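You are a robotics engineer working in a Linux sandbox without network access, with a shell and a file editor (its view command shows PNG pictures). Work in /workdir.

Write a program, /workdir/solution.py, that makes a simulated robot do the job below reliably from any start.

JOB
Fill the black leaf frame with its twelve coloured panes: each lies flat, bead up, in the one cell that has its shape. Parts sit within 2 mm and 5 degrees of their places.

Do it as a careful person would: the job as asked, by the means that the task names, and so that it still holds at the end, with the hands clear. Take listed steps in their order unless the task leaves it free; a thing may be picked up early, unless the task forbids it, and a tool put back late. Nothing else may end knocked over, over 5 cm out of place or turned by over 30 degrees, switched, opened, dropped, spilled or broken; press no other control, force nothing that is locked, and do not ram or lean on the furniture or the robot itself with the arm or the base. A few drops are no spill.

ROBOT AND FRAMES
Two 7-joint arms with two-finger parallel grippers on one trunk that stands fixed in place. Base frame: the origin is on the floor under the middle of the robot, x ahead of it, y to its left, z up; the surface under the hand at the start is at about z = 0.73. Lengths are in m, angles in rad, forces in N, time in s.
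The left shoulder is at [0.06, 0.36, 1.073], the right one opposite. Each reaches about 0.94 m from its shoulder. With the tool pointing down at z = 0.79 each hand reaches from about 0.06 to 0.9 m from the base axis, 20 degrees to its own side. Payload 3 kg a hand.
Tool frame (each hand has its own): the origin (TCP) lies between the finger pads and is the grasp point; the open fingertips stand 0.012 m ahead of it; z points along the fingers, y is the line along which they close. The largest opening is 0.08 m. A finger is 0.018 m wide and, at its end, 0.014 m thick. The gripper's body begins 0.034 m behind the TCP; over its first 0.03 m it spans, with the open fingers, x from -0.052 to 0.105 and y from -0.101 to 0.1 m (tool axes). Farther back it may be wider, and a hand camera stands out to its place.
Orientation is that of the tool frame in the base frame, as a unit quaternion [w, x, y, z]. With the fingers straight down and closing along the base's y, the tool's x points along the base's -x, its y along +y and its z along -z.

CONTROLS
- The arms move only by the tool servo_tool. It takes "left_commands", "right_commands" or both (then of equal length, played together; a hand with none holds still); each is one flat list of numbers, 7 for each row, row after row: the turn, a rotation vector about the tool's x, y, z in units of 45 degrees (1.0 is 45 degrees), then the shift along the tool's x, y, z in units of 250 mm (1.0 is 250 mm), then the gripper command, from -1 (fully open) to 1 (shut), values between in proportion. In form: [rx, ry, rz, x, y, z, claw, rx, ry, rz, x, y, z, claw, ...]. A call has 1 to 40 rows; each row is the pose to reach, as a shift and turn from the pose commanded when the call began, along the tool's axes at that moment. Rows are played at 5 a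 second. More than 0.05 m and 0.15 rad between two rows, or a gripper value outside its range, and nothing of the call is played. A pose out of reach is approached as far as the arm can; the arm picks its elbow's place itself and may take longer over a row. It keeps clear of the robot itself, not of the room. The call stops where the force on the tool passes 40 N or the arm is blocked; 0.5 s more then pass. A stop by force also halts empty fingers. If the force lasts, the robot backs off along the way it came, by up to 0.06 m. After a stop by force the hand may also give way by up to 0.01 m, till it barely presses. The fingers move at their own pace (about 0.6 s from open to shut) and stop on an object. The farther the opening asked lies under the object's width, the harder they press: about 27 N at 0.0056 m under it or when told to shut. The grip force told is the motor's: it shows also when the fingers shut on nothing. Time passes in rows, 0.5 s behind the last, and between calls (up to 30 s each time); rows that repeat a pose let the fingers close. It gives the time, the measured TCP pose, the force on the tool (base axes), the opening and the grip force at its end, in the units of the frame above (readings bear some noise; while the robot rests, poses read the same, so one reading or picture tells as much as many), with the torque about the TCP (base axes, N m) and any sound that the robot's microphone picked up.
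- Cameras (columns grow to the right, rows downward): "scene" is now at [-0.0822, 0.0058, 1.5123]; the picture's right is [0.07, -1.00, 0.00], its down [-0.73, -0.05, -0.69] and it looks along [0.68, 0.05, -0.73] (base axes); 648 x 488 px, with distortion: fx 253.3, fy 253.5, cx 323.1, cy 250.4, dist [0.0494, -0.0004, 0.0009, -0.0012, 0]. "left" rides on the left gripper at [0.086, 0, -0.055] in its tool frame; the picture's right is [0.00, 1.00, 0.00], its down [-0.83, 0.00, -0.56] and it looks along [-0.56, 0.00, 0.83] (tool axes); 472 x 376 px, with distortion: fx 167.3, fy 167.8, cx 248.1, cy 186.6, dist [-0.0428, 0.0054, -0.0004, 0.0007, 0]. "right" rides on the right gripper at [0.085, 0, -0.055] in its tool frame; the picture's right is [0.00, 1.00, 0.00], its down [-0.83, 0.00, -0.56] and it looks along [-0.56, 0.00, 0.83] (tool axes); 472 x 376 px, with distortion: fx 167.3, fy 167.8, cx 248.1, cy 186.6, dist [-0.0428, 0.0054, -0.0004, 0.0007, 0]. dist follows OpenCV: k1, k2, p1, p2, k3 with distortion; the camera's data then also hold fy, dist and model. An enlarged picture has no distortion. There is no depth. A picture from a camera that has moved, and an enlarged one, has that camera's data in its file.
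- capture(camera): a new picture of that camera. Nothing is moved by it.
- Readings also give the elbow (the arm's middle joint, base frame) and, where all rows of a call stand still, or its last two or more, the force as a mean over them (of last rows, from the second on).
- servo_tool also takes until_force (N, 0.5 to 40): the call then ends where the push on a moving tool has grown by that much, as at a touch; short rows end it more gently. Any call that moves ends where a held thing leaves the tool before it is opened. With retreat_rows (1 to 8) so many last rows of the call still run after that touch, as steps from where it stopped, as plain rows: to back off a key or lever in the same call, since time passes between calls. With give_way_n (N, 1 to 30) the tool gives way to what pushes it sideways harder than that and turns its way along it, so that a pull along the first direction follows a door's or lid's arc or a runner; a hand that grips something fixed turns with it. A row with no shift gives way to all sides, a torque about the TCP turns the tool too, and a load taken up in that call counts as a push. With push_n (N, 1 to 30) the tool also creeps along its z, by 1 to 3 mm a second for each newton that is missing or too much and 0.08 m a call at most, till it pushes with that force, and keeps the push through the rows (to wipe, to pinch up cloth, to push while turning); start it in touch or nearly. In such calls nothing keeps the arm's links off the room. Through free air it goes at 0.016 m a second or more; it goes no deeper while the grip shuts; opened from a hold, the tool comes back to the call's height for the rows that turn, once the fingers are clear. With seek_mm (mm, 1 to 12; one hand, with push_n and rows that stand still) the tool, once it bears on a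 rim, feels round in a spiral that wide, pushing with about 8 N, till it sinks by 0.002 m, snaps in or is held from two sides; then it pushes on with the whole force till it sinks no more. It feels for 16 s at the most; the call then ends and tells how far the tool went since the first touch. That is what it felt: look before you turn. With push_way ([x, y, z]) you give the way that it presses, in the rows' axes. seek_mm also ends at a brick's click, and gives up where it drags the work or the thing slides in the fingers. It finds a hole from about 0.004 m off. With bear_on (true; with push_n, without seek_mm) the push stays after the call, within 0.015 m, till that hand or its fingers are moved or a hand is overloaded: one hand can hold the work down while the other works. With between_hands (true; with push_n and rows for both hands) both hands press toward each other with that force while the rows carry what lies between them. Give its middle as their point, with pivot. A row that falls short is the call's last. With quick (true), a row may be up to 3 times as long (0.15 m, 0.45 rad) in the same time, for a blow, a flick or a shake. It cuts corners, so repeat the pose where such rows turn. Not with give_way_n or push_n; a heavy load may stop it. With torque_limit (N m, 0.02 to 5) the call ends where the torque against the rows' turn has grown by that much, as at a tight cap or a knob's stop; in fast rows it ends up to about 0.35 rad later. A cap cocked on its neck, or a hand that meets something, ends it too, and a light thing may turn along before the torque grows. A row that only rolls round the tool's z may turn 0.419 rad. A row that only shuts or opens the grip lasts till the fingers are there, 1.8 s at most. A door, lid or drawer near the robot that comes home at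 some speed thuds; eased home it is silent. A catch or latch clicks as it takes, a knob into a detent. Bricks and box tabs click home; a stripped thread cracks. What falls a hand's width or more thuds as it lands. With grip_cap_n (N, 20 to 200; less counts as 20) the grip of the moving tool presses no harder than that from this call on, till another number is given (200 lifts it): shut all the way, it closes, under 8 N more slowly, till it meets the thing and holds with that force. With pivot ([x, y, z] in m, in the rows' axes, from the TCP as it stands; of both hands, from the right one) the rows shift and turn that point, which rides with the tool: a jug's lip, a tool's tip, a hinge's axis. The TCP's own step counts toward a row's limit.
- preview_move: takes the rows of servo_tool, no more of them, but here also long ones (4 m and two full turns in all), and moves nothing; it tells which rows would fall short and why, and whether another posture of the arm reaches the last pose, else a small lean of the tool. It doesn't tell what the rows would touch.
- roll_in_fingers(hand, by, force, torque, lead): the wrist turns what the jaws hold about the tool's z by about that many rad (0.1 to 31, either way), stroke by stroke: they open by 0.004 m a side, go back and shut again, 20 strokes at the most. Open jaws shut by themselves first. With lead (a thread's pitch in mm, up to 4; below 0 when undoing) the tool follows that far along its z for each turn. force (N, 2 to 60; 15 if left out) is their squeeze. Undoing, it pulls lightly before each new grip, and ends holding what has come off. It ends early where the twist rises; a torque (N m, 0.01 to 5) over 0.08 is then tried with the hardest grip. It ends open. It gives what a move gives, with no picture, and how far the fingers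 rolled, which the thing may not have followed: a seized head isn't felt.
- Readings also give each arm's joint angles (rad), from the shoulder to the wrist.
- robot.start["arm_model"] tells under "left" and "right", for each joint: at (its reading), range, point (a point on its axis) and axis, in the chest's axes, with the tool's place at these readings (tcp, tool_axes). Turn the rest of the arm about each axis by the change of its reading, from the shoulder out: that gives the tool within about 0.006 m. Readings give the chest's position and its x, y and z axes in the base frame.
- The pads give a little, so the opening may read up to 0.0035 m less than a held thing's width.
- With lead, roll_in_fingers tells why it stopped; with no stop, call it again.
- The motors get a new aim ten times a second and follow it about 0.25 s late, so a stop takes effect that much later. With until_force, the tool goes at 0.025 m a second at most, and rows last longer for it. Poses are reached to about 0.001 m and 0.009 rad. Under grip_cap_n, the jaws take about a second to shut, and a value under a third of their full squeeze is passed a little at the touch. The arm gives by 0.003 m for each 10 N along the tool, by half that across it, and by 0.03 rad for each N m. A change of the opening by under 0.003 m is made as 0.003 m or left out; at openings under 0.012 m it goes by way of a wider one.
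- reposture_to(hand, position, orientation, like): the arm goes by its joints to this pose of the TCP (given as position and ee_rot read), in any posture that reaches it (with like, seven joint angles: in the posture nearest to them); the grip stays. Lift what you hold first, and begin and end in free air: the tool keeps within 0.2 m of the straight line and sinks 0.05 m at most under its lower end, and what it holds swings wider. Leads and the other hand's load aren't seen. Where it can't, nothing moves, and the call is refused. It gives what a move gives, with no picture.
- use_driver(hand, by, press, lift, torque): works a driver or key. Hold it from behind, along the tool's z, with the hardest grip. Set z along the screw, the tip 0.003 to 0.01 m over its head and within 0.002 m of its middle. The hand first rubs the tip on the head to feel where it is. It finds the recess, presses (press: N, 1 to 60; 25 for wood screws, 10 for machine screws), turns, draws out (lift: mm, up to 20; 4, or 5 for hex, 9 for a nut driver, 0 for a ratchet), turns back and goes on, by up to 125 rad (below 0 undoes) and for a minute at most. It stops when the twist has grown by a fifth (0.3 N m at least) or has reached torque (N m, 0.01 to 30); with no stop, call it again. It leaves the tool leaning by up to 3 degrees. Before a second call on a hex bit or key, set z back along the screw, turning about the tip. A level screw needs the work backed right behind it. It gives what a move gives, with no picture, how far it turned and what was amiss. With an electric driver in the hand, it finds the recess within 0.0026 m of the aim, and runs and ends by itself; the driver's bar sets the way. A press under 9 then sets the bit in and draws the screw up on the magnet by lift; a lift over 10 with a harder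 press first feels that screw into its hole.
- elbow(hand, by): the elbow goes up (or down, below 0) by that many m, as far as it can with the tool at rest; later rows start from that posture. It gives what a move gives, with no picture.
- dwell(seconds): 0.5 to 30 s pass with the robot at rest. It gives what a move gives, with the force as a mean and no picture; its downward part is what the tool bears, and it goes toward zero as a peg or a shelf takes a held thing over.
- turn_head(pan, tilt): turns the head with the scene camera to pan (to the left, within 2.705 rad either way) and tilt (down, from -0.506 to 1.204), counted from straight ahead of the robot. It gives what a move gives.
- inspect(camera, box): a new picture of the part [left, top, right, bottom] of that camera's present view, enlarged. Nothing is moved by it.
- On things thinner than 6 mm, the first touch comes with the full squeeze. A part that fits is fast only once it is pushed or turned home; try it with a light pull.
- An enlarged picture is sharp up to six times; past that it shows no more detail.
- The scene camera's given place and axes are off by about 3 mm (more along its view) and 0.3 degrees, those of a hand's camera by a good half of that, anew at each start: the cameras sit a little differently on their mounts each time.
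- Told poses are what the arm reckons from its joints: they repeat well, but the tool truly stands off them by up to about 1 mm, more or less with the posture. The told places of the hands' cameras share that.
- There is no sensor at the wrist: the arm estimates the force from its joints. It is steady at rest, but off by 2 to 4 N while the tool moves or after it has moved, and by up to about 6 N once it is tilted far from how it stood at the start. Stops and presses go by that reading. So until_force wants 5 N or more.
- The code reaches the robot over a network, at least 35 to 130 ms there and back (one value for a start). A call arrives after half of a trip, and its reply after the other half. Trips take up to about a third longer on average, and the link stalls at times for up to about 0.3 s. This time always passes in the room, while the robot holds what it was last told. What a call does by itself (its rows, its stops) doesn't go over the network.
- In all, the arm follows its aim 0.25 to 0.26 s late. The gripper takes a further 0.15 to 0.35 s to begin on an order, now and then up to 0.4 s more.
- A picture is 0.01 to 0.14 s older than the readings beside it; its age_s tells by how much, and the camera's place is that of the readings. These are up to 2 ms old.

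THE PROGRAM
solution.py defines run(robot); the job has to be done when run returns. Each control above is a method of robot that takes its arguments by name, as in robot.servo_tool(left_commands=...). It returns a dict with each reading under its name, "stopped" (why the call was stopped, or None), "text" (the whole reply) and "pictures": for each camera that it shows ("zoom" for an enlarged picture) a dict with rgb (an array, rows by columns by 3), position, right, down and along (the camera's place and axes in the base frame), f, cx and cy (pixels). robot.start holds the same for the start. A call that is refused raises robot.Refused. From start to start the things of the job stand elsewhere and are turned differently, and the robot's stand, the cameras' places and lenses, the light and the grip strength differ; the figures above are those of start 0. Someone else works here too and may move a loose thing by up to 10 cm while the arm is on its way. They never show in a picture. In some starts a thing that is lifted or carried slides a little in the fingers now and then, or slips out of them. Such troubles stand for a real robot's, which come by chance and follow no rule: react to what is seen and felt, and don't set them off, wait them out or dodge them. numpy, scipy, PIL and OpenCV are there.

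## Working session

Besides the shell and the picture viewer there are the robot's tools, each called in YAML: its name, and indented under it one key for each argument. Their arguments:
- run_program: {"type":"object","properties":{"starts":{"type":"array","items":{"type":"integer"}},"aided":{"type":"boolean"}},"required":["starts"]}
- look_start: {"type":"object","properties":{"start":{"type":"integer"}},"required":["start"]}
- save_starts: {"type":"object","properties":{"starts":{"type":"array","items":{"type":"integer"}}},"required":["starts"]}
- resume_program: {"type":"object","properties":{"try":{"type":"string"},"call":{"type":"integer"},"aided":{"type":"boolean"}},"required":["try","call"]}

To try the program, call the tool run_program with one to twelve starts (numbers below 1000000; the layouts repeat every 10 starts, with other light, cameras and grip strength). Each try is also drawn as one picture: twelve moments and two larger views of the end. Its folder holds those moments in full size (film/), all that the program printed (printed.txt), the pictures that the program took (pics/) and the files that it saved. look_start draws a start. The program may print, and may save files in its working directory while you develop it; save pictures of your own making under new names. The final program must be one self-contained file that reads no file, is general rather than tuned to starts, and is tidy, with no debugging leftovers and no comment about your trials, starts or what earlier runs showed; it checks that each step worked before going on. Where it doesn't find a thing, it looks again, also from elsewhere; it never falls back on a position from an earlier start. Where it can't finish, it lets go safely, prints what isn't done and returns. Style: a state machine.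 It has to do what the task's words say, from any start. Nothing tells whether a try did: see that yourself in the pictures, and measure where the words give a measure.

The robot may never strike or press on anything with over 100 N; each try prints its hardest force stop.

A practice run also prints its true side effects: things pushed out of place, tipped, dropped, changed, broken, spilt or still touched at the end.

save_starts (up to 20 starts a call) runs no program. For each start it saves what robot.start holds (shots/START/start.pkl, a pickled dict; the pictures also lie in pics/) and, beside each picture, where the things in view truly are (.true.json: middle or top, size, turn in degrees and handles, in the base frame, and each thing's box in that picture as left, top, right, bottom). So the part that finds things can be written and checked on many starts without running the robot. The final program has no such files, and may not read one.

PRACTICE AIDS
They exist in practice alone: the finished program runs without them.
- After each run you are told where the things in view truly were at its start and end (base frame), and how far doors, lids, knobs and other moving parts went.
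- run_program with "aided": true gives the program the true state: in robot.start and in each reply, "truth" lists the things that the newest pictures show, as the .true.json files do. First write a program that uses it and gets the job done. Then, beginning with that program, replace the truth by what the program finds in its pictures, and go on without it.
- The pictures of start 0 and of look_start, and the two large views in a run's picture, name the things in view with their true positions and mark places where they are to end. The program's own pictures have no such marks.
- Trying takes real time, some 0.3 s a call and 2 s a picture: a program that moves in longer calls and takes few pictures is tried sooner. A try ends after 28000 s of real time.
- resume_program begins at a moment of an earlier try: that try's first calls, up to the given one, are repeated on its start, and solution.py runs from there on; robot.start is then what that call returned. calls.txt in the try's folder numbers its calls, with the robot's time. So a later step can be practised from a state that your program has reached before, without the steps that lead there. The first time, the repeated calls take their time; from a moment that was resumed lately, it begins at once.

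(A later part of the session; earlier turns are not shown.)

View /workdir/m.png

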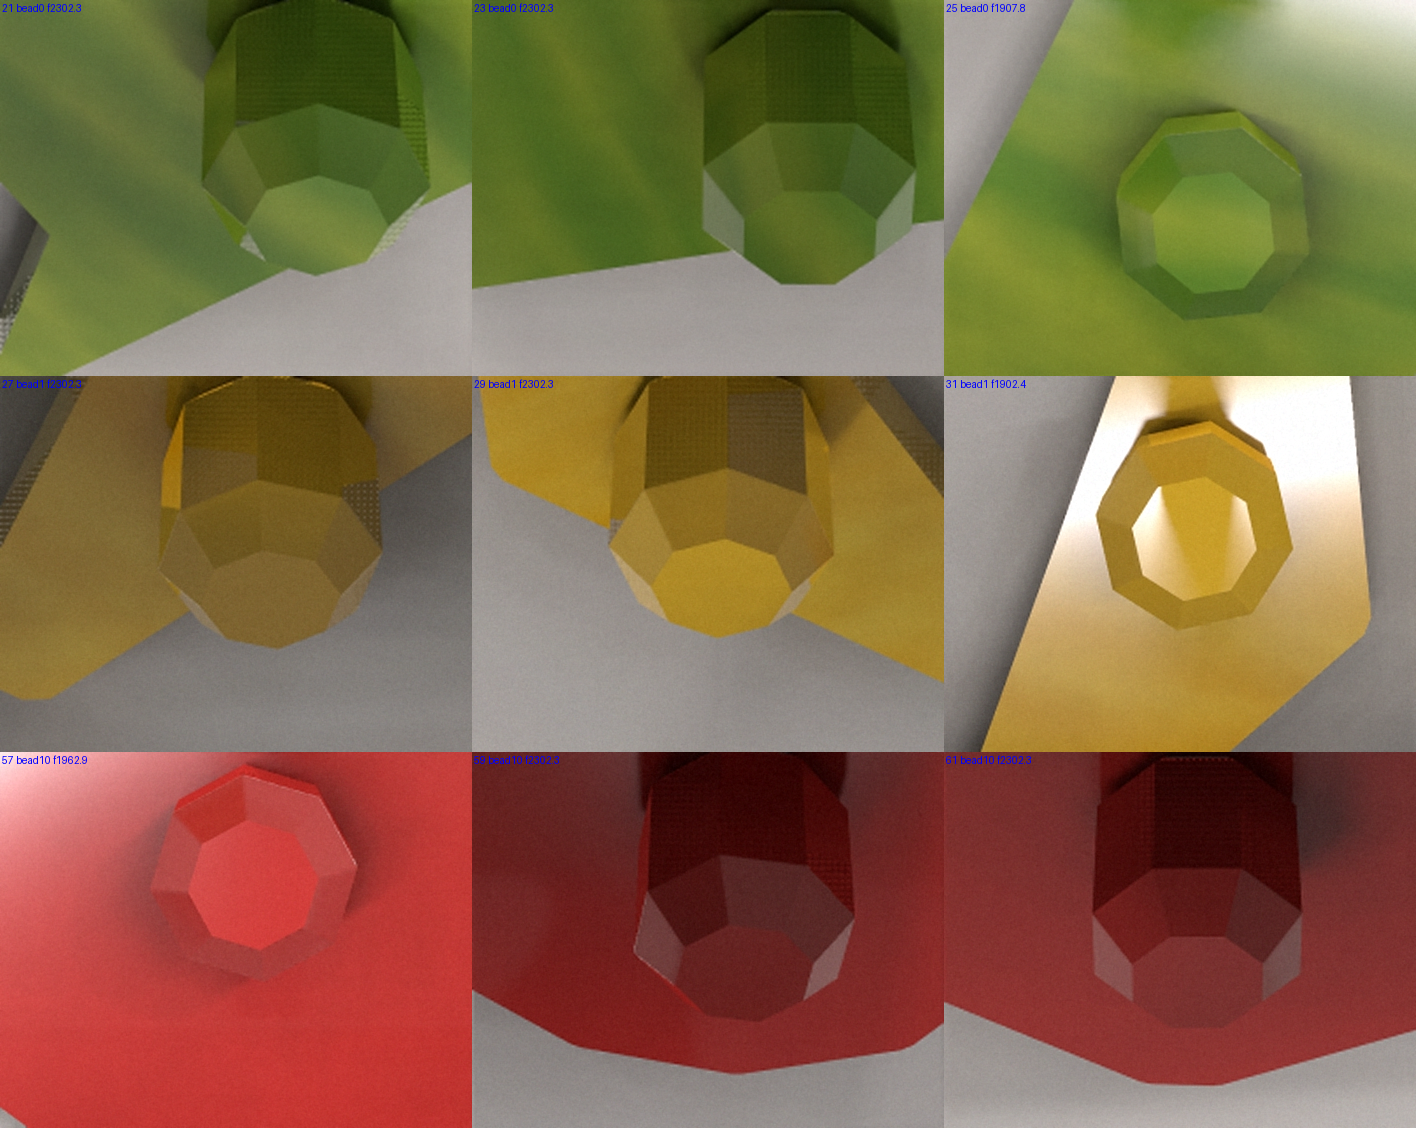

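View /workdir/m2.png

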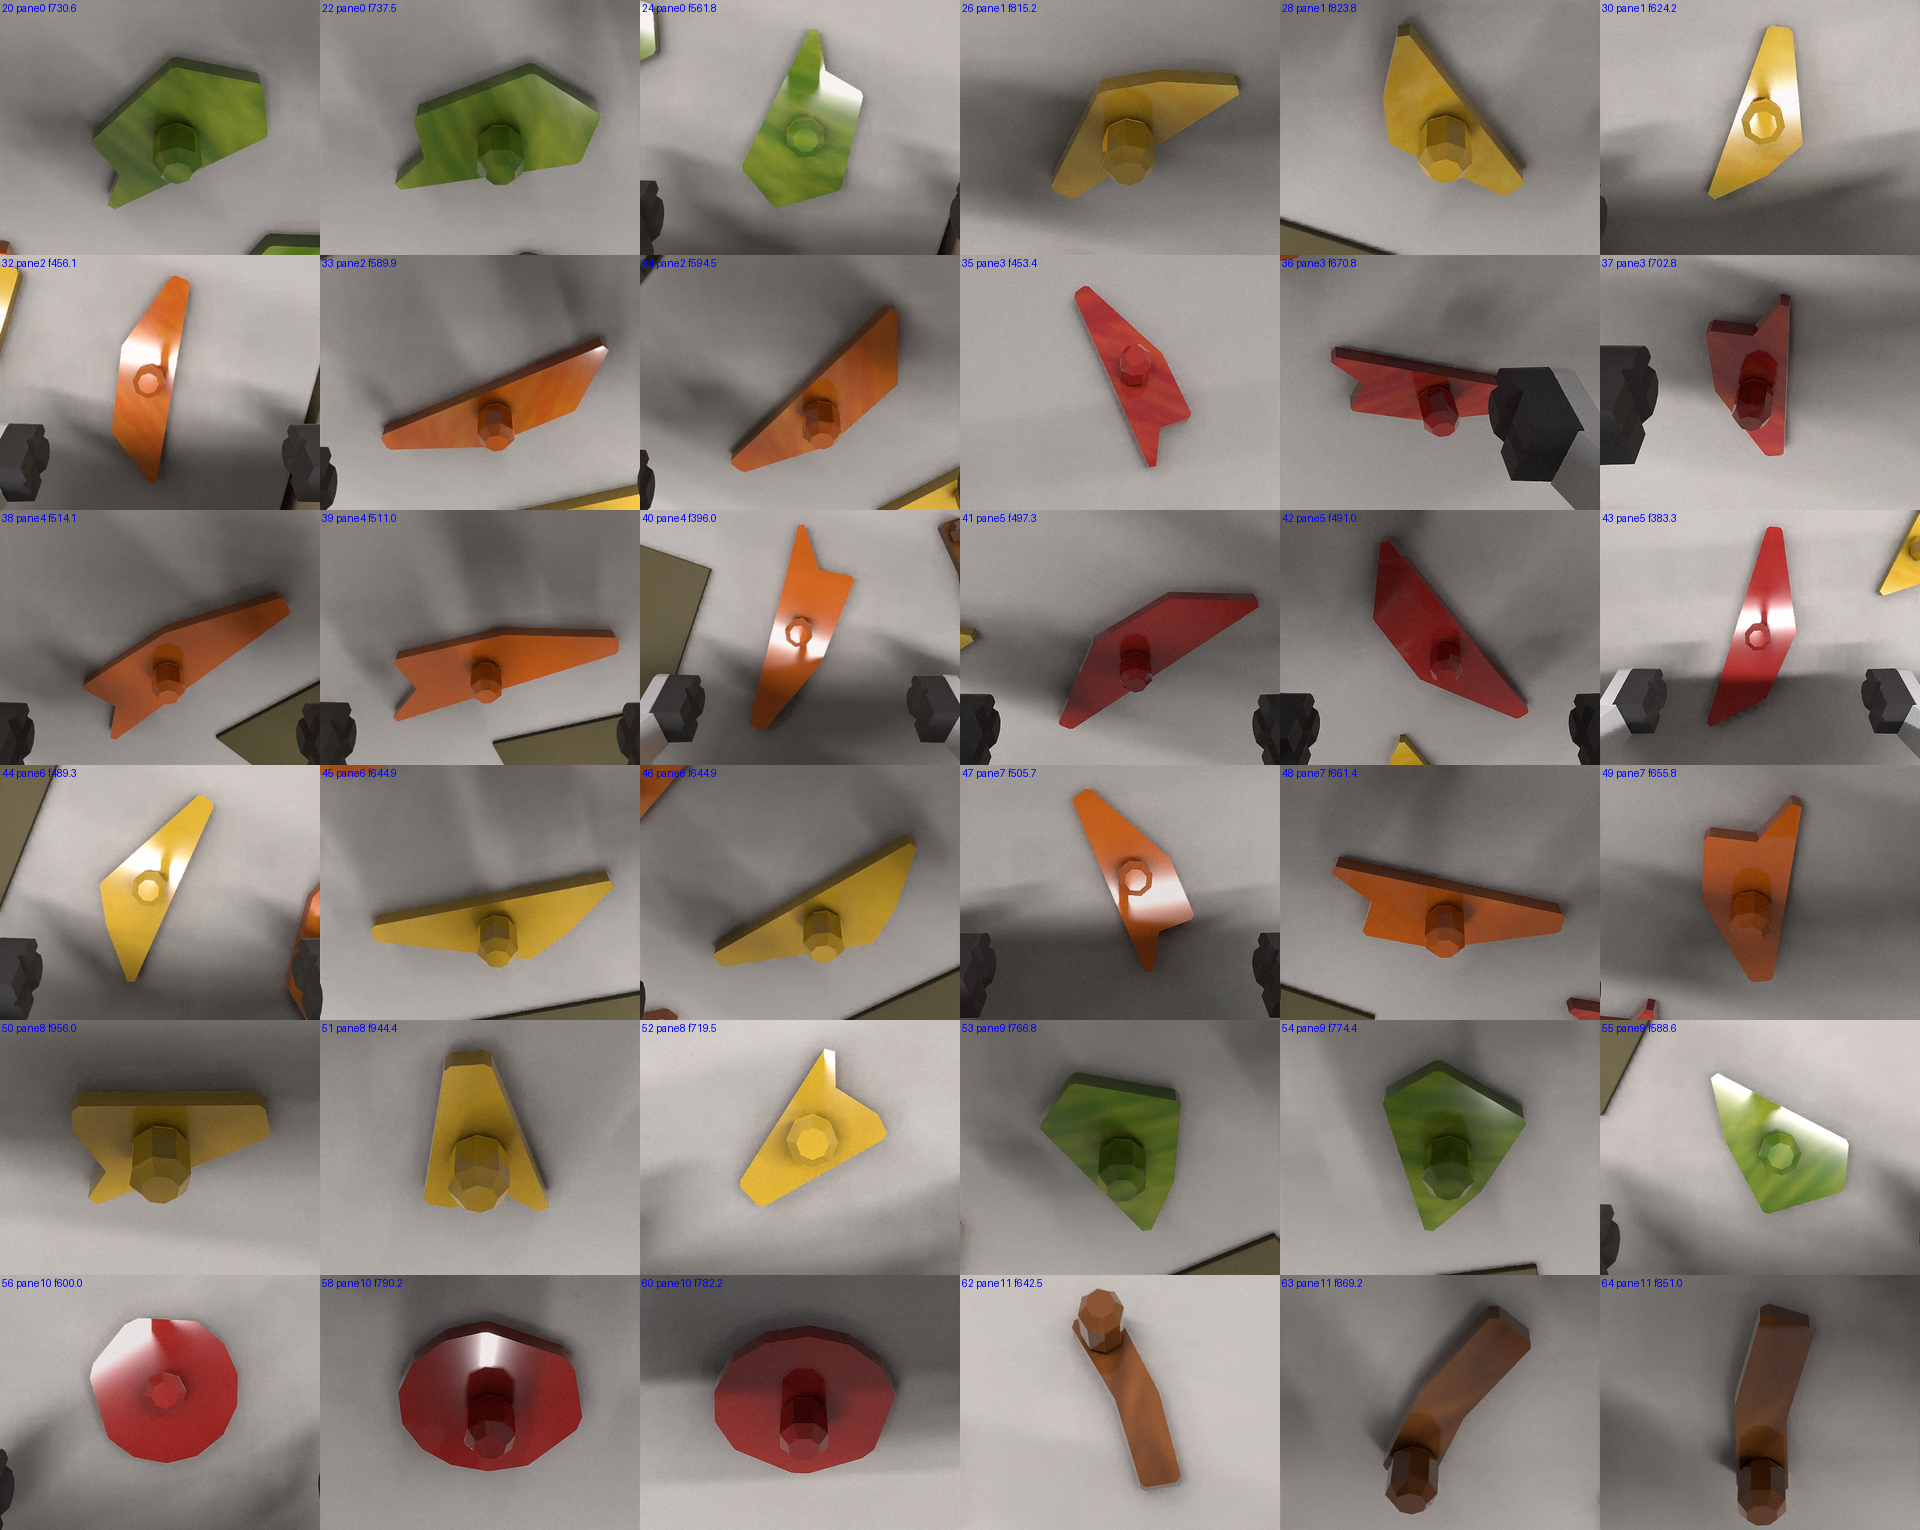

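```bash
cd /workdir; cat > geo_util.py <<'EOF'
import pickle,numpy as np,cv2
from PIL import Image, ImageDraw
def axes(p):
    C=np.array([p['right'],p['down'],p['along']]).T; U,S,V=np.linalg.svd(C); return U@V
def proj(p,P):
    X=(np.asarray(P)-p['position'])@axes(p); return np.stack([p['cx']+p['f']*X[...,0]/X[...,2],p['cy']+p['f']*X[...,1]/X[...,2]],-1)
def rect(p,c,yaw,half,res,z):
    # local x to the right, local y up
    n=int(2*half/res); g=(np.arange(n)-n/2+0.5)*res; U,V=np.meshgrid(g,-g)
    P=np.stack([c[0]+U*np.cos(yaw)-V*np.sin(yaw),c[1]+U*np.sin(yaw)+V*np.cos(yaw),np.full_like(U,z)],-1)
    uv=proj(p,P).astype(np.float32)
    return cv2.remap(p['rgb'],uv[...,0],uv[...,1],cv2.INTER_CUBIC)
def mont(ims,nc,out,sc=1):
    h,w=ims[0][1].shape[:2];w=int(w*sc);h=int(h*sc);W=Image.new('RGB',(w*nc,h*((len(ims)+nc-1)//nc)))
    for k,(t,i) in enumerate(ims):
        i=Image.fromarray(i).resize((w,h),Image.LANCZOS);ImageDraw.Draw(i).text((2,2),t,fill=(0,0,255));W.paste(i,((k%nc)*w,(k//nc)*h))
    W.save(out)
EOF
python3 - <<'EOF'
from geo_util import *
LOG,th=pickle.load(open('runs/004_start2/geo.pkl','rb'))
im=rect(LOG[15]['pic'],[0.66,0.059],-np.pi/2,0.125,0.0002,0.739)
im=Image.fromarray(im);d=ImageDraw.Draw(im)
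for v in range(-120,121,20):
    d.text((625+v*5-8,0),str(v),fill=(255,0,0));d.text((0,625-v*5-5),str(v),fill=(255,0,0))
    for w in range(-120,121,20): d.ellipse([624+v*5,624-w*5,626+v*5,626-w*5],fill=(255,0,0))
im.save('m.png')
mont([(str(i),LOG[i]['pic']['rgb']) for i in (1,2,3,8,16,19)],3,'m2.png',1.3)
EOF
```

```text
(no output)
```

View /workdir/m.png

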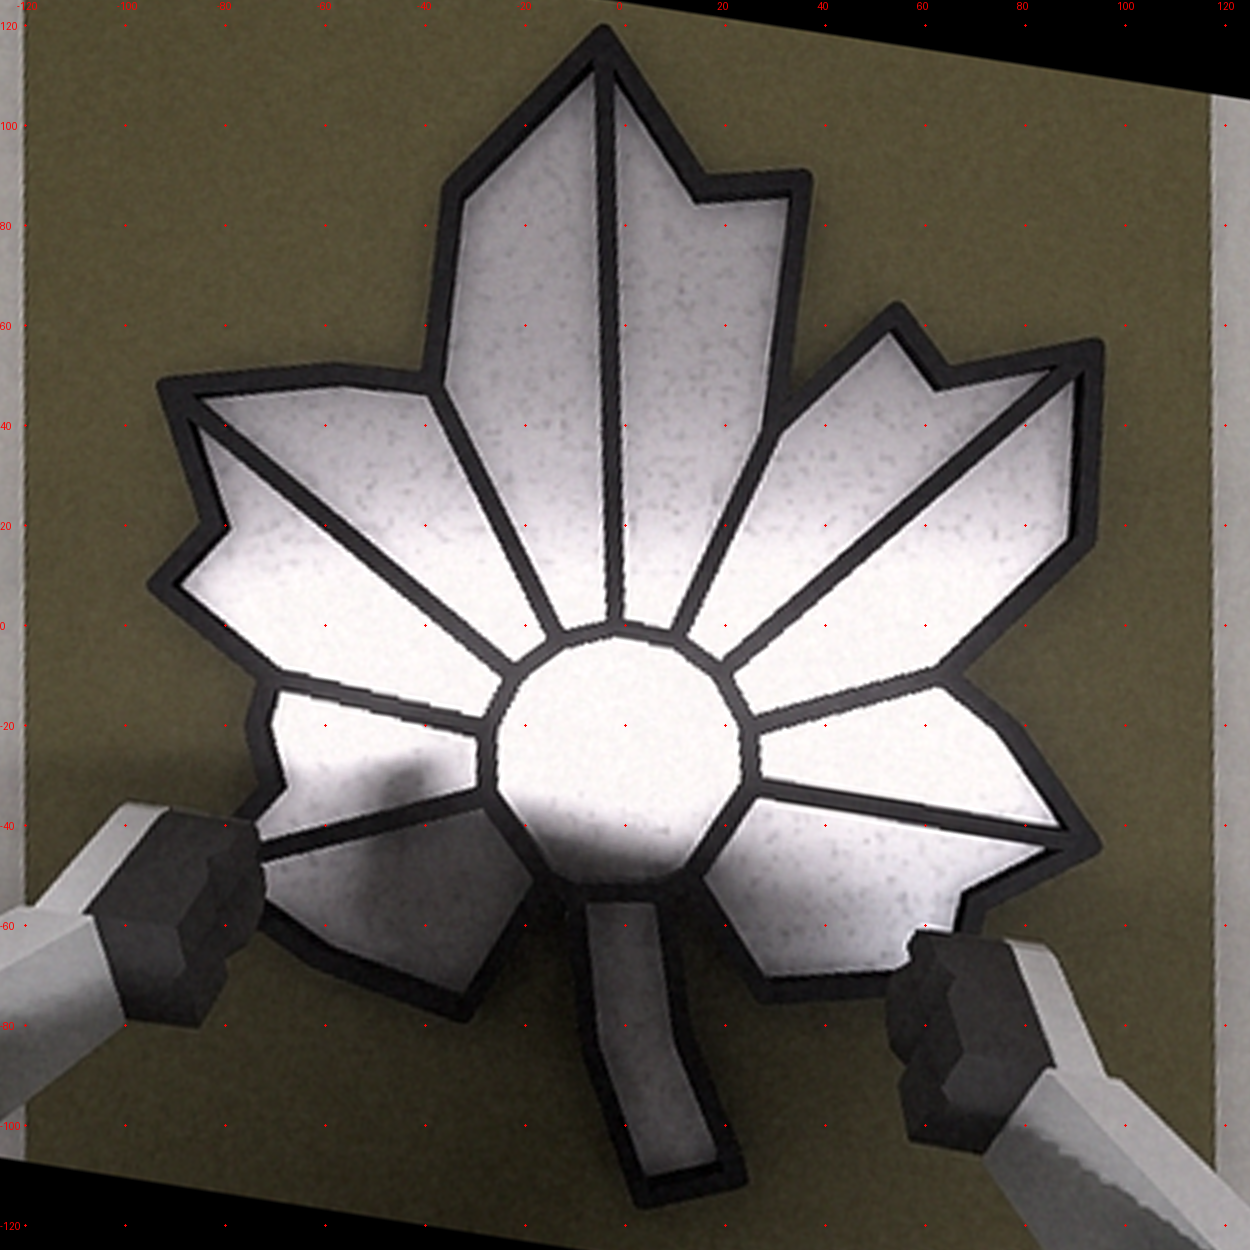

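View /workdir/m2.png

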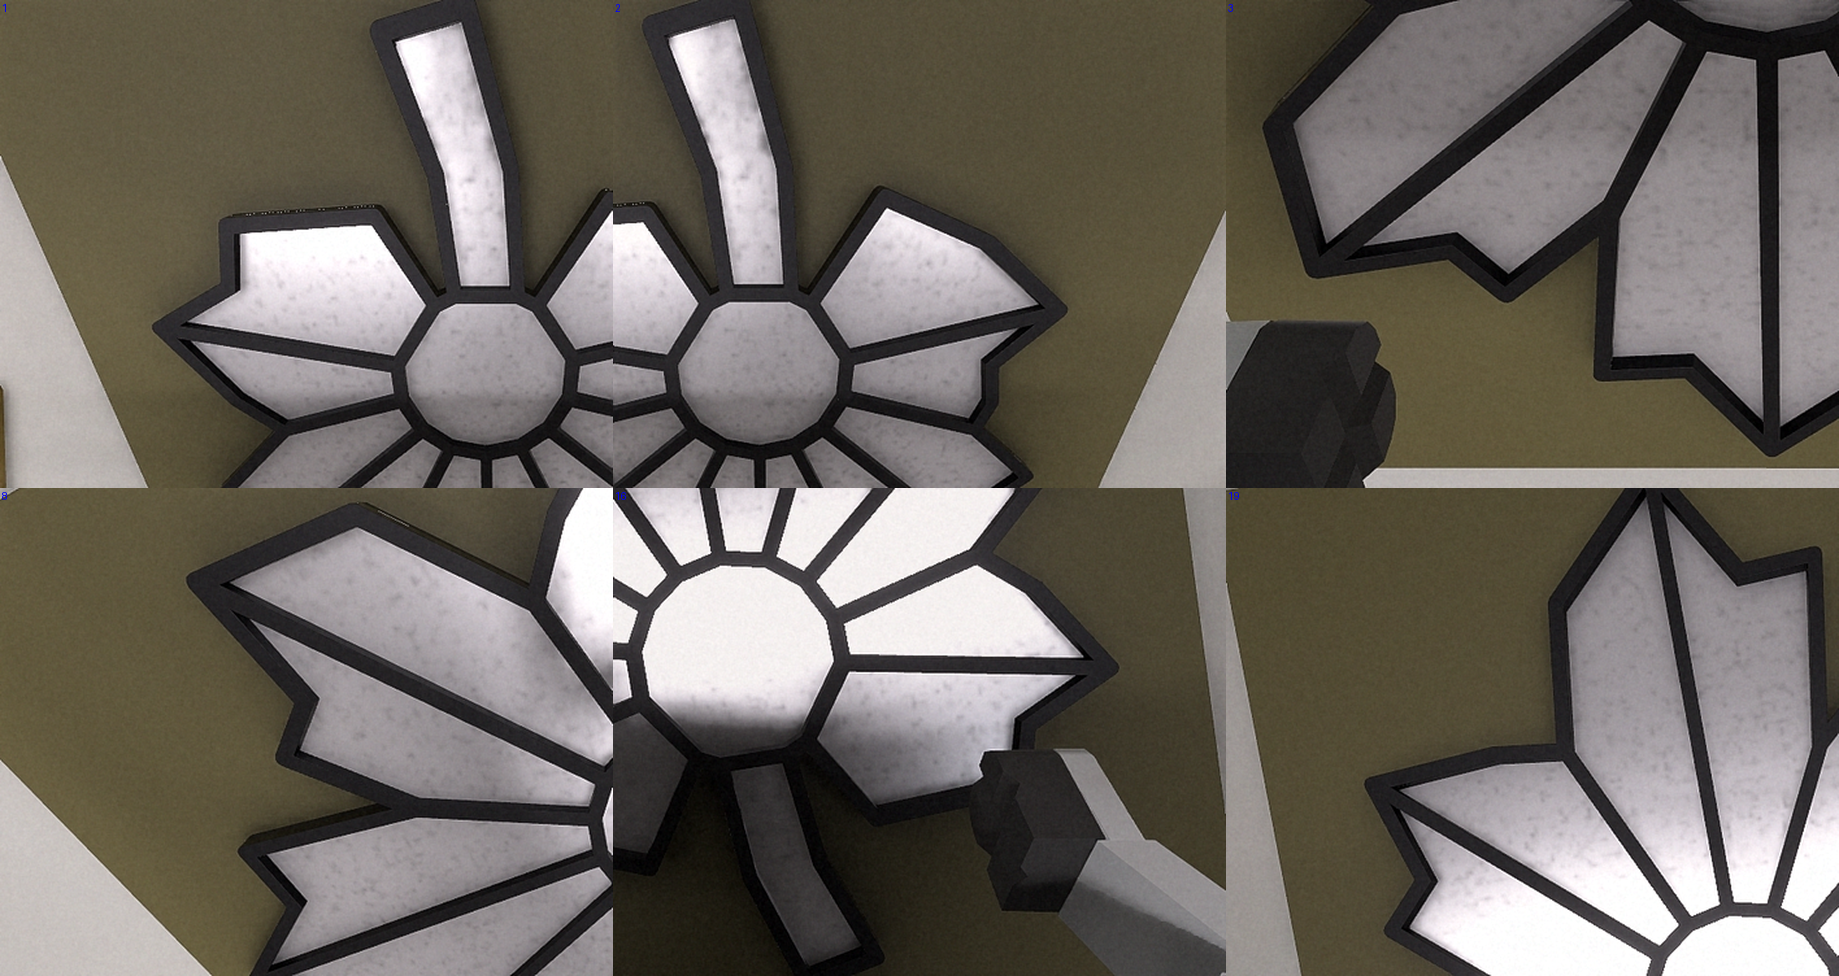

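```bash
cd /workdir; cat > ba_frame.py <<'EOF'
from geo_util import *
from scipy.spatial.transform import Rotation as Rot
from scipy.optimize import least_squares
from scipy import ndimage as ndi
import matplotlib.path as mp
EOF
python3 -c "import matplotlib" ; python3 -c "import shapely"; cat > ba_frame.py <<'EOF'
from geo_util import *
from scipy.spatial.transform import Rotation as Rot
from scipy import ndimage as ndi
LOG,th=pickle.load(open('runs/004_start2/geo.pkl','rb'))
px={5:[(563,626),(607,617),(594,72),(463,202),(446,385)],4:[(624,617),(670,627),(761,428),(789,198),(696,203),(614,82)],
3:[(686,635),(718,659),(1055,367),(937,391),(890,332),(779,434)],2:[(732,674),(753,715),(938,666),(1070,537),(1078,373)],
1:[(760,734),(760,778),(1062,827),(1002,740),(942,686)],0:[(757,797),(702,877),(764,976),(953,965),(960,893),(1050,847)],
6:[(513,660),(547,636),(428,394),(338,386),(198,398)],7:[(485,718),(502,679),(197,420),(229,527),(181,584),(283,668)],
8:[(477,785),(477,737),(279,689),(272,725),(287,787),(228,850)],9:[(536,880),(484,808),(225,868),(332,946),(461,992)],
10:[(617,636),(672,645),(717,680),(741,728),(741,788),(686,870),(658,884),(580,884),(552,870),(497,792),(496,733),(518,683),(562,647)],
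11:[(586,903),(657,903),(672,1048),(718,1157),(645,1176),(600,1048)]}
def area(V): return 0.5*np.sum(V[:,0]*np.roll(V[:,1],-1)-V[:,1]*np.roll(V[:,0],-1))
cells=[]
for k in range(12):
    V=np.array(px[k],float);V=np.c_[(V[:,0]-625)/5,(625-V[:,1])/5]
    cells.append(V if area(V)>0 else V[::-1])
off=np.cumsum([0]+[len(c) for c in cells]); NV=off[-1]
pics=[l['pic'] for l in LOG[:20]]
def sd(V,Q): 
    c=V.astype(np.float32).reshape(-1,1,2); return np.array([cv2.pointPolygonTest(c,(float(a),float(b)),True) for a,b in Q])
# params: verts(2NV) depth bias | frame pose 6 | cam ext 6 | per view 4x6
x=np.r_[np.concatenate(cells).ravel(),4.0,0,np.zeros(6+6+24)]
N=2*NV
R0=Rot.from_euler('z',-np.pi/2).as_matrix()
def cam(x,i):
    p=pics[i];C=axes(p);e=x[N+8:N+14]+x[N+14+6*(i//5):N+20+6*(i//5)]
    pos=p['position']*1000+C@e[:3];C=C@Rot.from_rotvec(e[3:]/100).as_matrix()
    f=x[N+2:N+8];R=Rot.from_rotvec(f[3:]/100).as_matrix()@R0;t=np.array([660,59,739])+f[:3]
    return R.T@(pos-t),R.T@C
def pr(x,i,P):
    pos,C=cam(x,i);X=(P-pos)@C;p=pics[i]
    return np.stack([p['cx']+p['f']*X[:,0]/X[:,2],p['cy']+p['f']*X[:,1]/X[:,2]],-1)
def pts(x,S):
    V=x[:N].reshape(-1,2);a,b,t,l=S
    return np.c_[V[a]*(1-t[:,None])+V[b]*t[:,None],-l*x[N]]
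def measure(x,i,w):
    pos,C=cam(x,i);V=x[:N].reshape(-1,2);A=[];B=[];T=[];L=[]
    for k in range(12):
        n=off[k+1]-off[k];P=V[off[k]:off[k+1]]
        for j in range(n):
            a,b=P[j],P[(j+1)%n];ln=np.linalg.norm(b-a);d=(b-a)/ln;nin=np.array([-d[1],d[0]])
            t=np.arange(0.8,ln-0.8,0.7)/ln;Q=a+t[:,None]*(b-a)
            low=(pos[:2]-a)@nin>0
            z=-x[N] if low else 0; zo=0 if low else -x[N]
            Qi=Q+nin*0.8;Qo=pos[:2]+(Qi-pos[:2])*(zo-pos[2])/(z-pos[2])
            ok=(sd(P,Qi)>0.7)&(sd(P,Qo)>0.7)
            A+=[off[k]+j]*ok.sum();B+=[off[k]+(j+1)%n]*ok.sum();T+=list(t[ok]);L+=[float(low)]*ok.sum()
    S=[np.array(A),np.array(B),np.array(T),np.array(L)]
    P=pts(x,S);u=pr(x,i,P);u2=pr(x,i,pts(x,[S[0],S[1],S[2]+0.01,S[3]]));t=u2-u;t/=np.linalg.norm(t,axis=1)[:,None];n=np.c_[t[:,1],-t[:,0]]
    g=pics[i]['rgb'].astype(float).mean(2);s=np.arange(-w-2.5,w+2.51,0.25)
    U=u[:,None]+s[None,:,None]*n[:,None]
    pf=ndi.map_coordinates(g,[U[...,1],U[...,0]],order=3,mode='nearest')
    G=ndi.gaussian_filter1d(pf,2.0,axis=1,order=1)*4
    j=np.argmax(G[:,10:-10],1)+10;r=np.arange(len(j))
    a,b,c=G[r,j-1],G[r,j],G[r,j+1];sub=0.5*(a-c)/(a-2*b+c-1e-9)
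    hi=pf[r,j+10];lo=pf[r,j-10]
    ok=(b>8)&(b>=a)&(b>=c)&(u[:,0]>8)&(u[:,0]<464)&(u[:,1]>8)&(u[:,1]<368)&(hi<235)&(lo<0.6*hi)
    m=u+(s[j]+sub*0.25)[:,None]*n
    return [s_[ok] for s_ in S],m[ok],n[ok]
def res(x,M): return [((m-pr(x,i,pts(x,S)))*n).sum(1)+x[N+1] for i,(S,m,n) in enumerate(M)]
x0=x.copy()
sig=np.r_[np.full(N,3.0),3,1,np.full(6,5.),np.full(3,2.),np.full(3,0.4),np.tile([0.4]*3+[0.1]*3,4)]
for it,(w,sc,free) in enumerate([(12,3,0),(8,2,0),(5,1,0),(4,1,1),(3,.5,1),(2,.3,1),(2,.2,1),(2,.2,1)]):
    M=[measure(x,i,w) for i in range(20)]
    for _ in range(3):
        r=np.concatenate(res(x,M));idx=np.arange(len(x)) if free else np.arange(N+2,len(x))
        J=np.zeros((len(r),len(idx)))
        for q,j in enumerate(idx):
            y=x.copy();y[j]+=1e-3;J[:,q]=(np.concatenate(res(y,M))-r)/1e-3
        W=1/(1+(r/sc)**2)/0.5**2
        H=J.T@(J*W[:,None])+np.diag(1/sig[idx]**2);x[idx]-=np.linalg.solve(H,J.T@(W*r)+(x-x0)[idx]/sig[idx]**2)
    print(it,len(r),np.median(abs(r)).round(3),x[N:N+14].round(2))
print(x[N+14:].reshape(4,6).round(2))
print([np.median(abs(q)).round(2) for q in res(x,M)])
V=x[:N].reshape(-1,2)
cells=[V[off[k]:off[k+1]] for k in range(12)]
for k in range(12): print(k,cells[k].round(2).tolist())
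pickle.dump((cells,x[N:]),open('cells0.pkl','wb'))
EOF
time python3 ba_frame.py
```

```text
0 20879 0.498 [ 4.    0.   -2.46  1.15 -0.55  0.42 -0.54  0.2  -0.68  3.14  3.74  0.47
 -0.01 -0.08]
1 25860 0.452 [ 4.    0.   -2.59  1.13 -0.45  0.36 -0.34  0.74 -0.79  2.86  4.06  0.26
  0.07 -0.54]
2 25847 0.439 [ 4.    0.   -2.59  1.14 -0.51  0.41 -0.34  0.76 -0.77  2.83  4.16  0.26
  0.07 -0.57]
3 25790 0.157 [ 3.84  0.04 -2.67  1.17 -0.26  0.1  -0.01 -0.08 -0.2   3.01  1.28  0.24
 -0.31  0.14]
4 26435 0.15 [ 3.82  0.04 -2.63  1.18 -0.36  0.09 -0.04 -0.07 -0.23  2.94  1.59  0.22
 -0.29  0.12]
5 26268 0.144 [ 3.81  0.04 -2.61  1.18 -0.4   0.09 -0.04 -0.05 -0.25  2.92  1.99  0.22
 -0.28  0.11]
6 26198 0.14 [ 3.8   0.04 -2.6   1.18 -0.4   0.09 -0.04 -0.05 -0.26  2.92  2.3   0.23
 -0.27  0.11]
7 26130 0.139 [ 3.8   0.04 -2.59  1.18 -0.41  0.09 -0.04 -0.05 -0.26  2.92  2.31  0.23
 -0.27  0.11]
[[-0.01  0.08  0.2  -0.    0.05  0.01]
 [ 0.1  -0.09  0.05  0.06 -0.03  0.02]
 [-0.02  0.13 -0.07 -0.04  0.    0.  ]
 [-0.09  0.   -0.09 -0.   -0.03 -0.02]]
[np.float64(0.17), np.float64(0.09), np.float64(0.11), np.float64(0.2), np.float64(0.09), np.float64(0.25), np.float64(0.11), np.float64(0.1), np.float64(0.14), np.float64(0.15), np.float64(0.2), np.float64(0.11), np.float64(0.1), np.float64(0.17), np.float64(0.09), np.float64(0.21), np.float64(0.14), np.float64(0.13), np.float64(0.07), np.float64(0.07)]
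0 [[26.3, -34.38], [15.42, -50.53], [28.49, -71.38], [64.25, -69.19], [67.99, -54.01], [86.28, -44.85]]
1 [[26.89, -22.0], [27.28, -30.57], [88.3, -41.2], [75.03, -21.91], [62.99, -12.23]]
2 [[21.59, -10.24], [25.8, -18.27], [62.51, -8.3], [89.69, 17.73], [91.1, 50.55]]
3 [[12.58, -2.33], [19.0, -7.31], [86.35, 51.64], [62.76, 47.01], [53.7, 59.35], [31.33, 38.11]]
4 [[0.09, 1.17], [8.98, -0.8], [27.85, 39.94], [33.33, 86.49], [14.3, 85.27], [-2.03, 110.57]]
5 [[-12.17, -0.99], [-3.84, 1.04], [-6.06, 112.68], [-32.47, 85.81], [-36.47, 48.6]]
6 [[-22.02, -7.73], [-15.7, -2.69], [-39.78, 46.43], [-57.3, 48.3], [-86.0, 45.84]]
7 [[-28.58, -18.86], [-24.55, -10.74], [-86.94, 41.49], [-79.61, 19.45], [-89.95, 8.07], [-69.64, -8.67]]
8 [[-29.51, -32.66], [-29.54, -22.62], [-69.28, -12.8], [-71.56, -20.03], [-68.2, -32.97], [-79.32, -45.18]]
9 [[-17.96, -50.63], [-28.36, -36.4], [-80.67, -49.58], [-59.69, -64.82], [-32.99, -74.79]]
10 [[-12.34, -5.05], [-20.53, -11.48], [-25.62, -21.63], [-25.58, -33.6], [-14.21, -49.09], [-9.56, -51.22], [7.12, -51.21], [11.76, -48.97], [23.39, -31.68], [22.96, -21.12], [17.57, -11.11], [9.34, -4.81], [-1.69, -2.48]]
11 [[-5.25, -82.85], [4.67, -111.62], [19.78, -108.28], [9.59, -82.79], [5.85, -55.1], [-7.88, -55.12]]Traceback (most recent call last):
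  File "<string>", line 1, in <module>
    import matplotlib
ModuleNotFoundError: No module named 'matplotlib'
Traceback (most recent call last):
  File "<string>", line 1, in <module>
    import shapely
ModuleNotFoundError: No module named 'shapely'

real	0m28.127s
user	0m30.479s
sys	0m0.868s
```

```bash
cd /workdir; cat > ba_pane.py <<'EOF'
from geo_util import *
from scipy.spatial.transform import Rotation as Rot
from scipy import ndimage as ndi
LOG,th=pickle.load(open('runs/004_start2/geo.pkl','rb'))
cells,xx=pickle.load(open('cells0.pkl','rb'))
panes=[t for t in th if t['name']=='leaf pane']
def inset(V,c):
    d=np.roll(V,-1,0)-V;d/=np.linalg.norm(d,axis=1)[:,None];n=np.c_[-d[:,1],d[:,0]];o=(n*V).sum(1)+c
    return np.array([np.linalg.solve(np.array([n[i-1],n[i]]),[o[i-1],o[i]]) for i in range(len(V))])
if __name__=='__main__':
  for k in range(12):
    print(k,panes[k]['size'],[np.ptp(inset(cells[k],c),axis=0).round(1).tolist() for c in (0.5,1)])
  ims=[]
  for k in range(12):
    v=[l for l in LOG if l['tag']=='pane%d'%k]; l=min(v,key=lambda l:l['pic']['along'][2]);p=dict(l['pic'])
    if l['arm']=='left':
        e=xx[8:14];C=axes(p);p['position']=p['position']+C@e[:3]/1000;C=C@Rot.from_rotvec(e[3:]/100).as_matrix();p['right'],p['down'],p['along']=C.T
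    im=rect(p,panes[k]['centre'],np.radians(panes[k]['yaw']),0.06,0.00025,0.734)
    V=inset(cells[k],0.8);V=V-(V.max(0)+V.min(0))/2
    cv2.polylines(im,[np.int32(np.c_[239.5+V[:,0]*4,239.5-V[:,1]*4]*16)],True,(0,0,255),1,cv2.LINE_AA,4)
    ims.append((str(k),im))
  mont(ims,4,'m.png')
EOF
python3 ba_pane.py
```

```text
0 [0.064, 0.036, 0.019] [[68.7, 35.9], [66.5, 34.9]]
1 [0.058, 0.027, 0.019] [[59.8, 27.7], [58.2, 26.5]]
2 [0.068, 0.065, 0.019] [[68.3, 67.1], [67.2, 65.4]]
3 [0.067, 0.064, 0.019] [[71.4, 65.3], [69.1, 63.9]]
4 [0.034, 0.105, 0.019] [[34.3, 109.0], [33.2, 106.7]]
5 [0.032, 0.11, 0.019] [[31.6, 111.9], [30.6, 110.1]]
6 [0.065, 0.055, 0.019] [[68.4, 54.9], [66.5, 53.7]]
7 [0.063, 0.055, 0.019] [[64.1, 58.3], [62.7, 56.2]]
8 [0.045, 0.029, 0.019] [[47.8, 30.9], [45.8, 29.4]]
9 [0.058, 0.037, 0.019] [[60.9, 37.2], [59.2, 36.0]]
10 [0.048, 0.048, 0.019] [[48.0, 47.7], [47.0, 46.7]]
11 [0.025, 0.056, 0.019] [[26.4, 55.4], [25.2, 54.3]]
```

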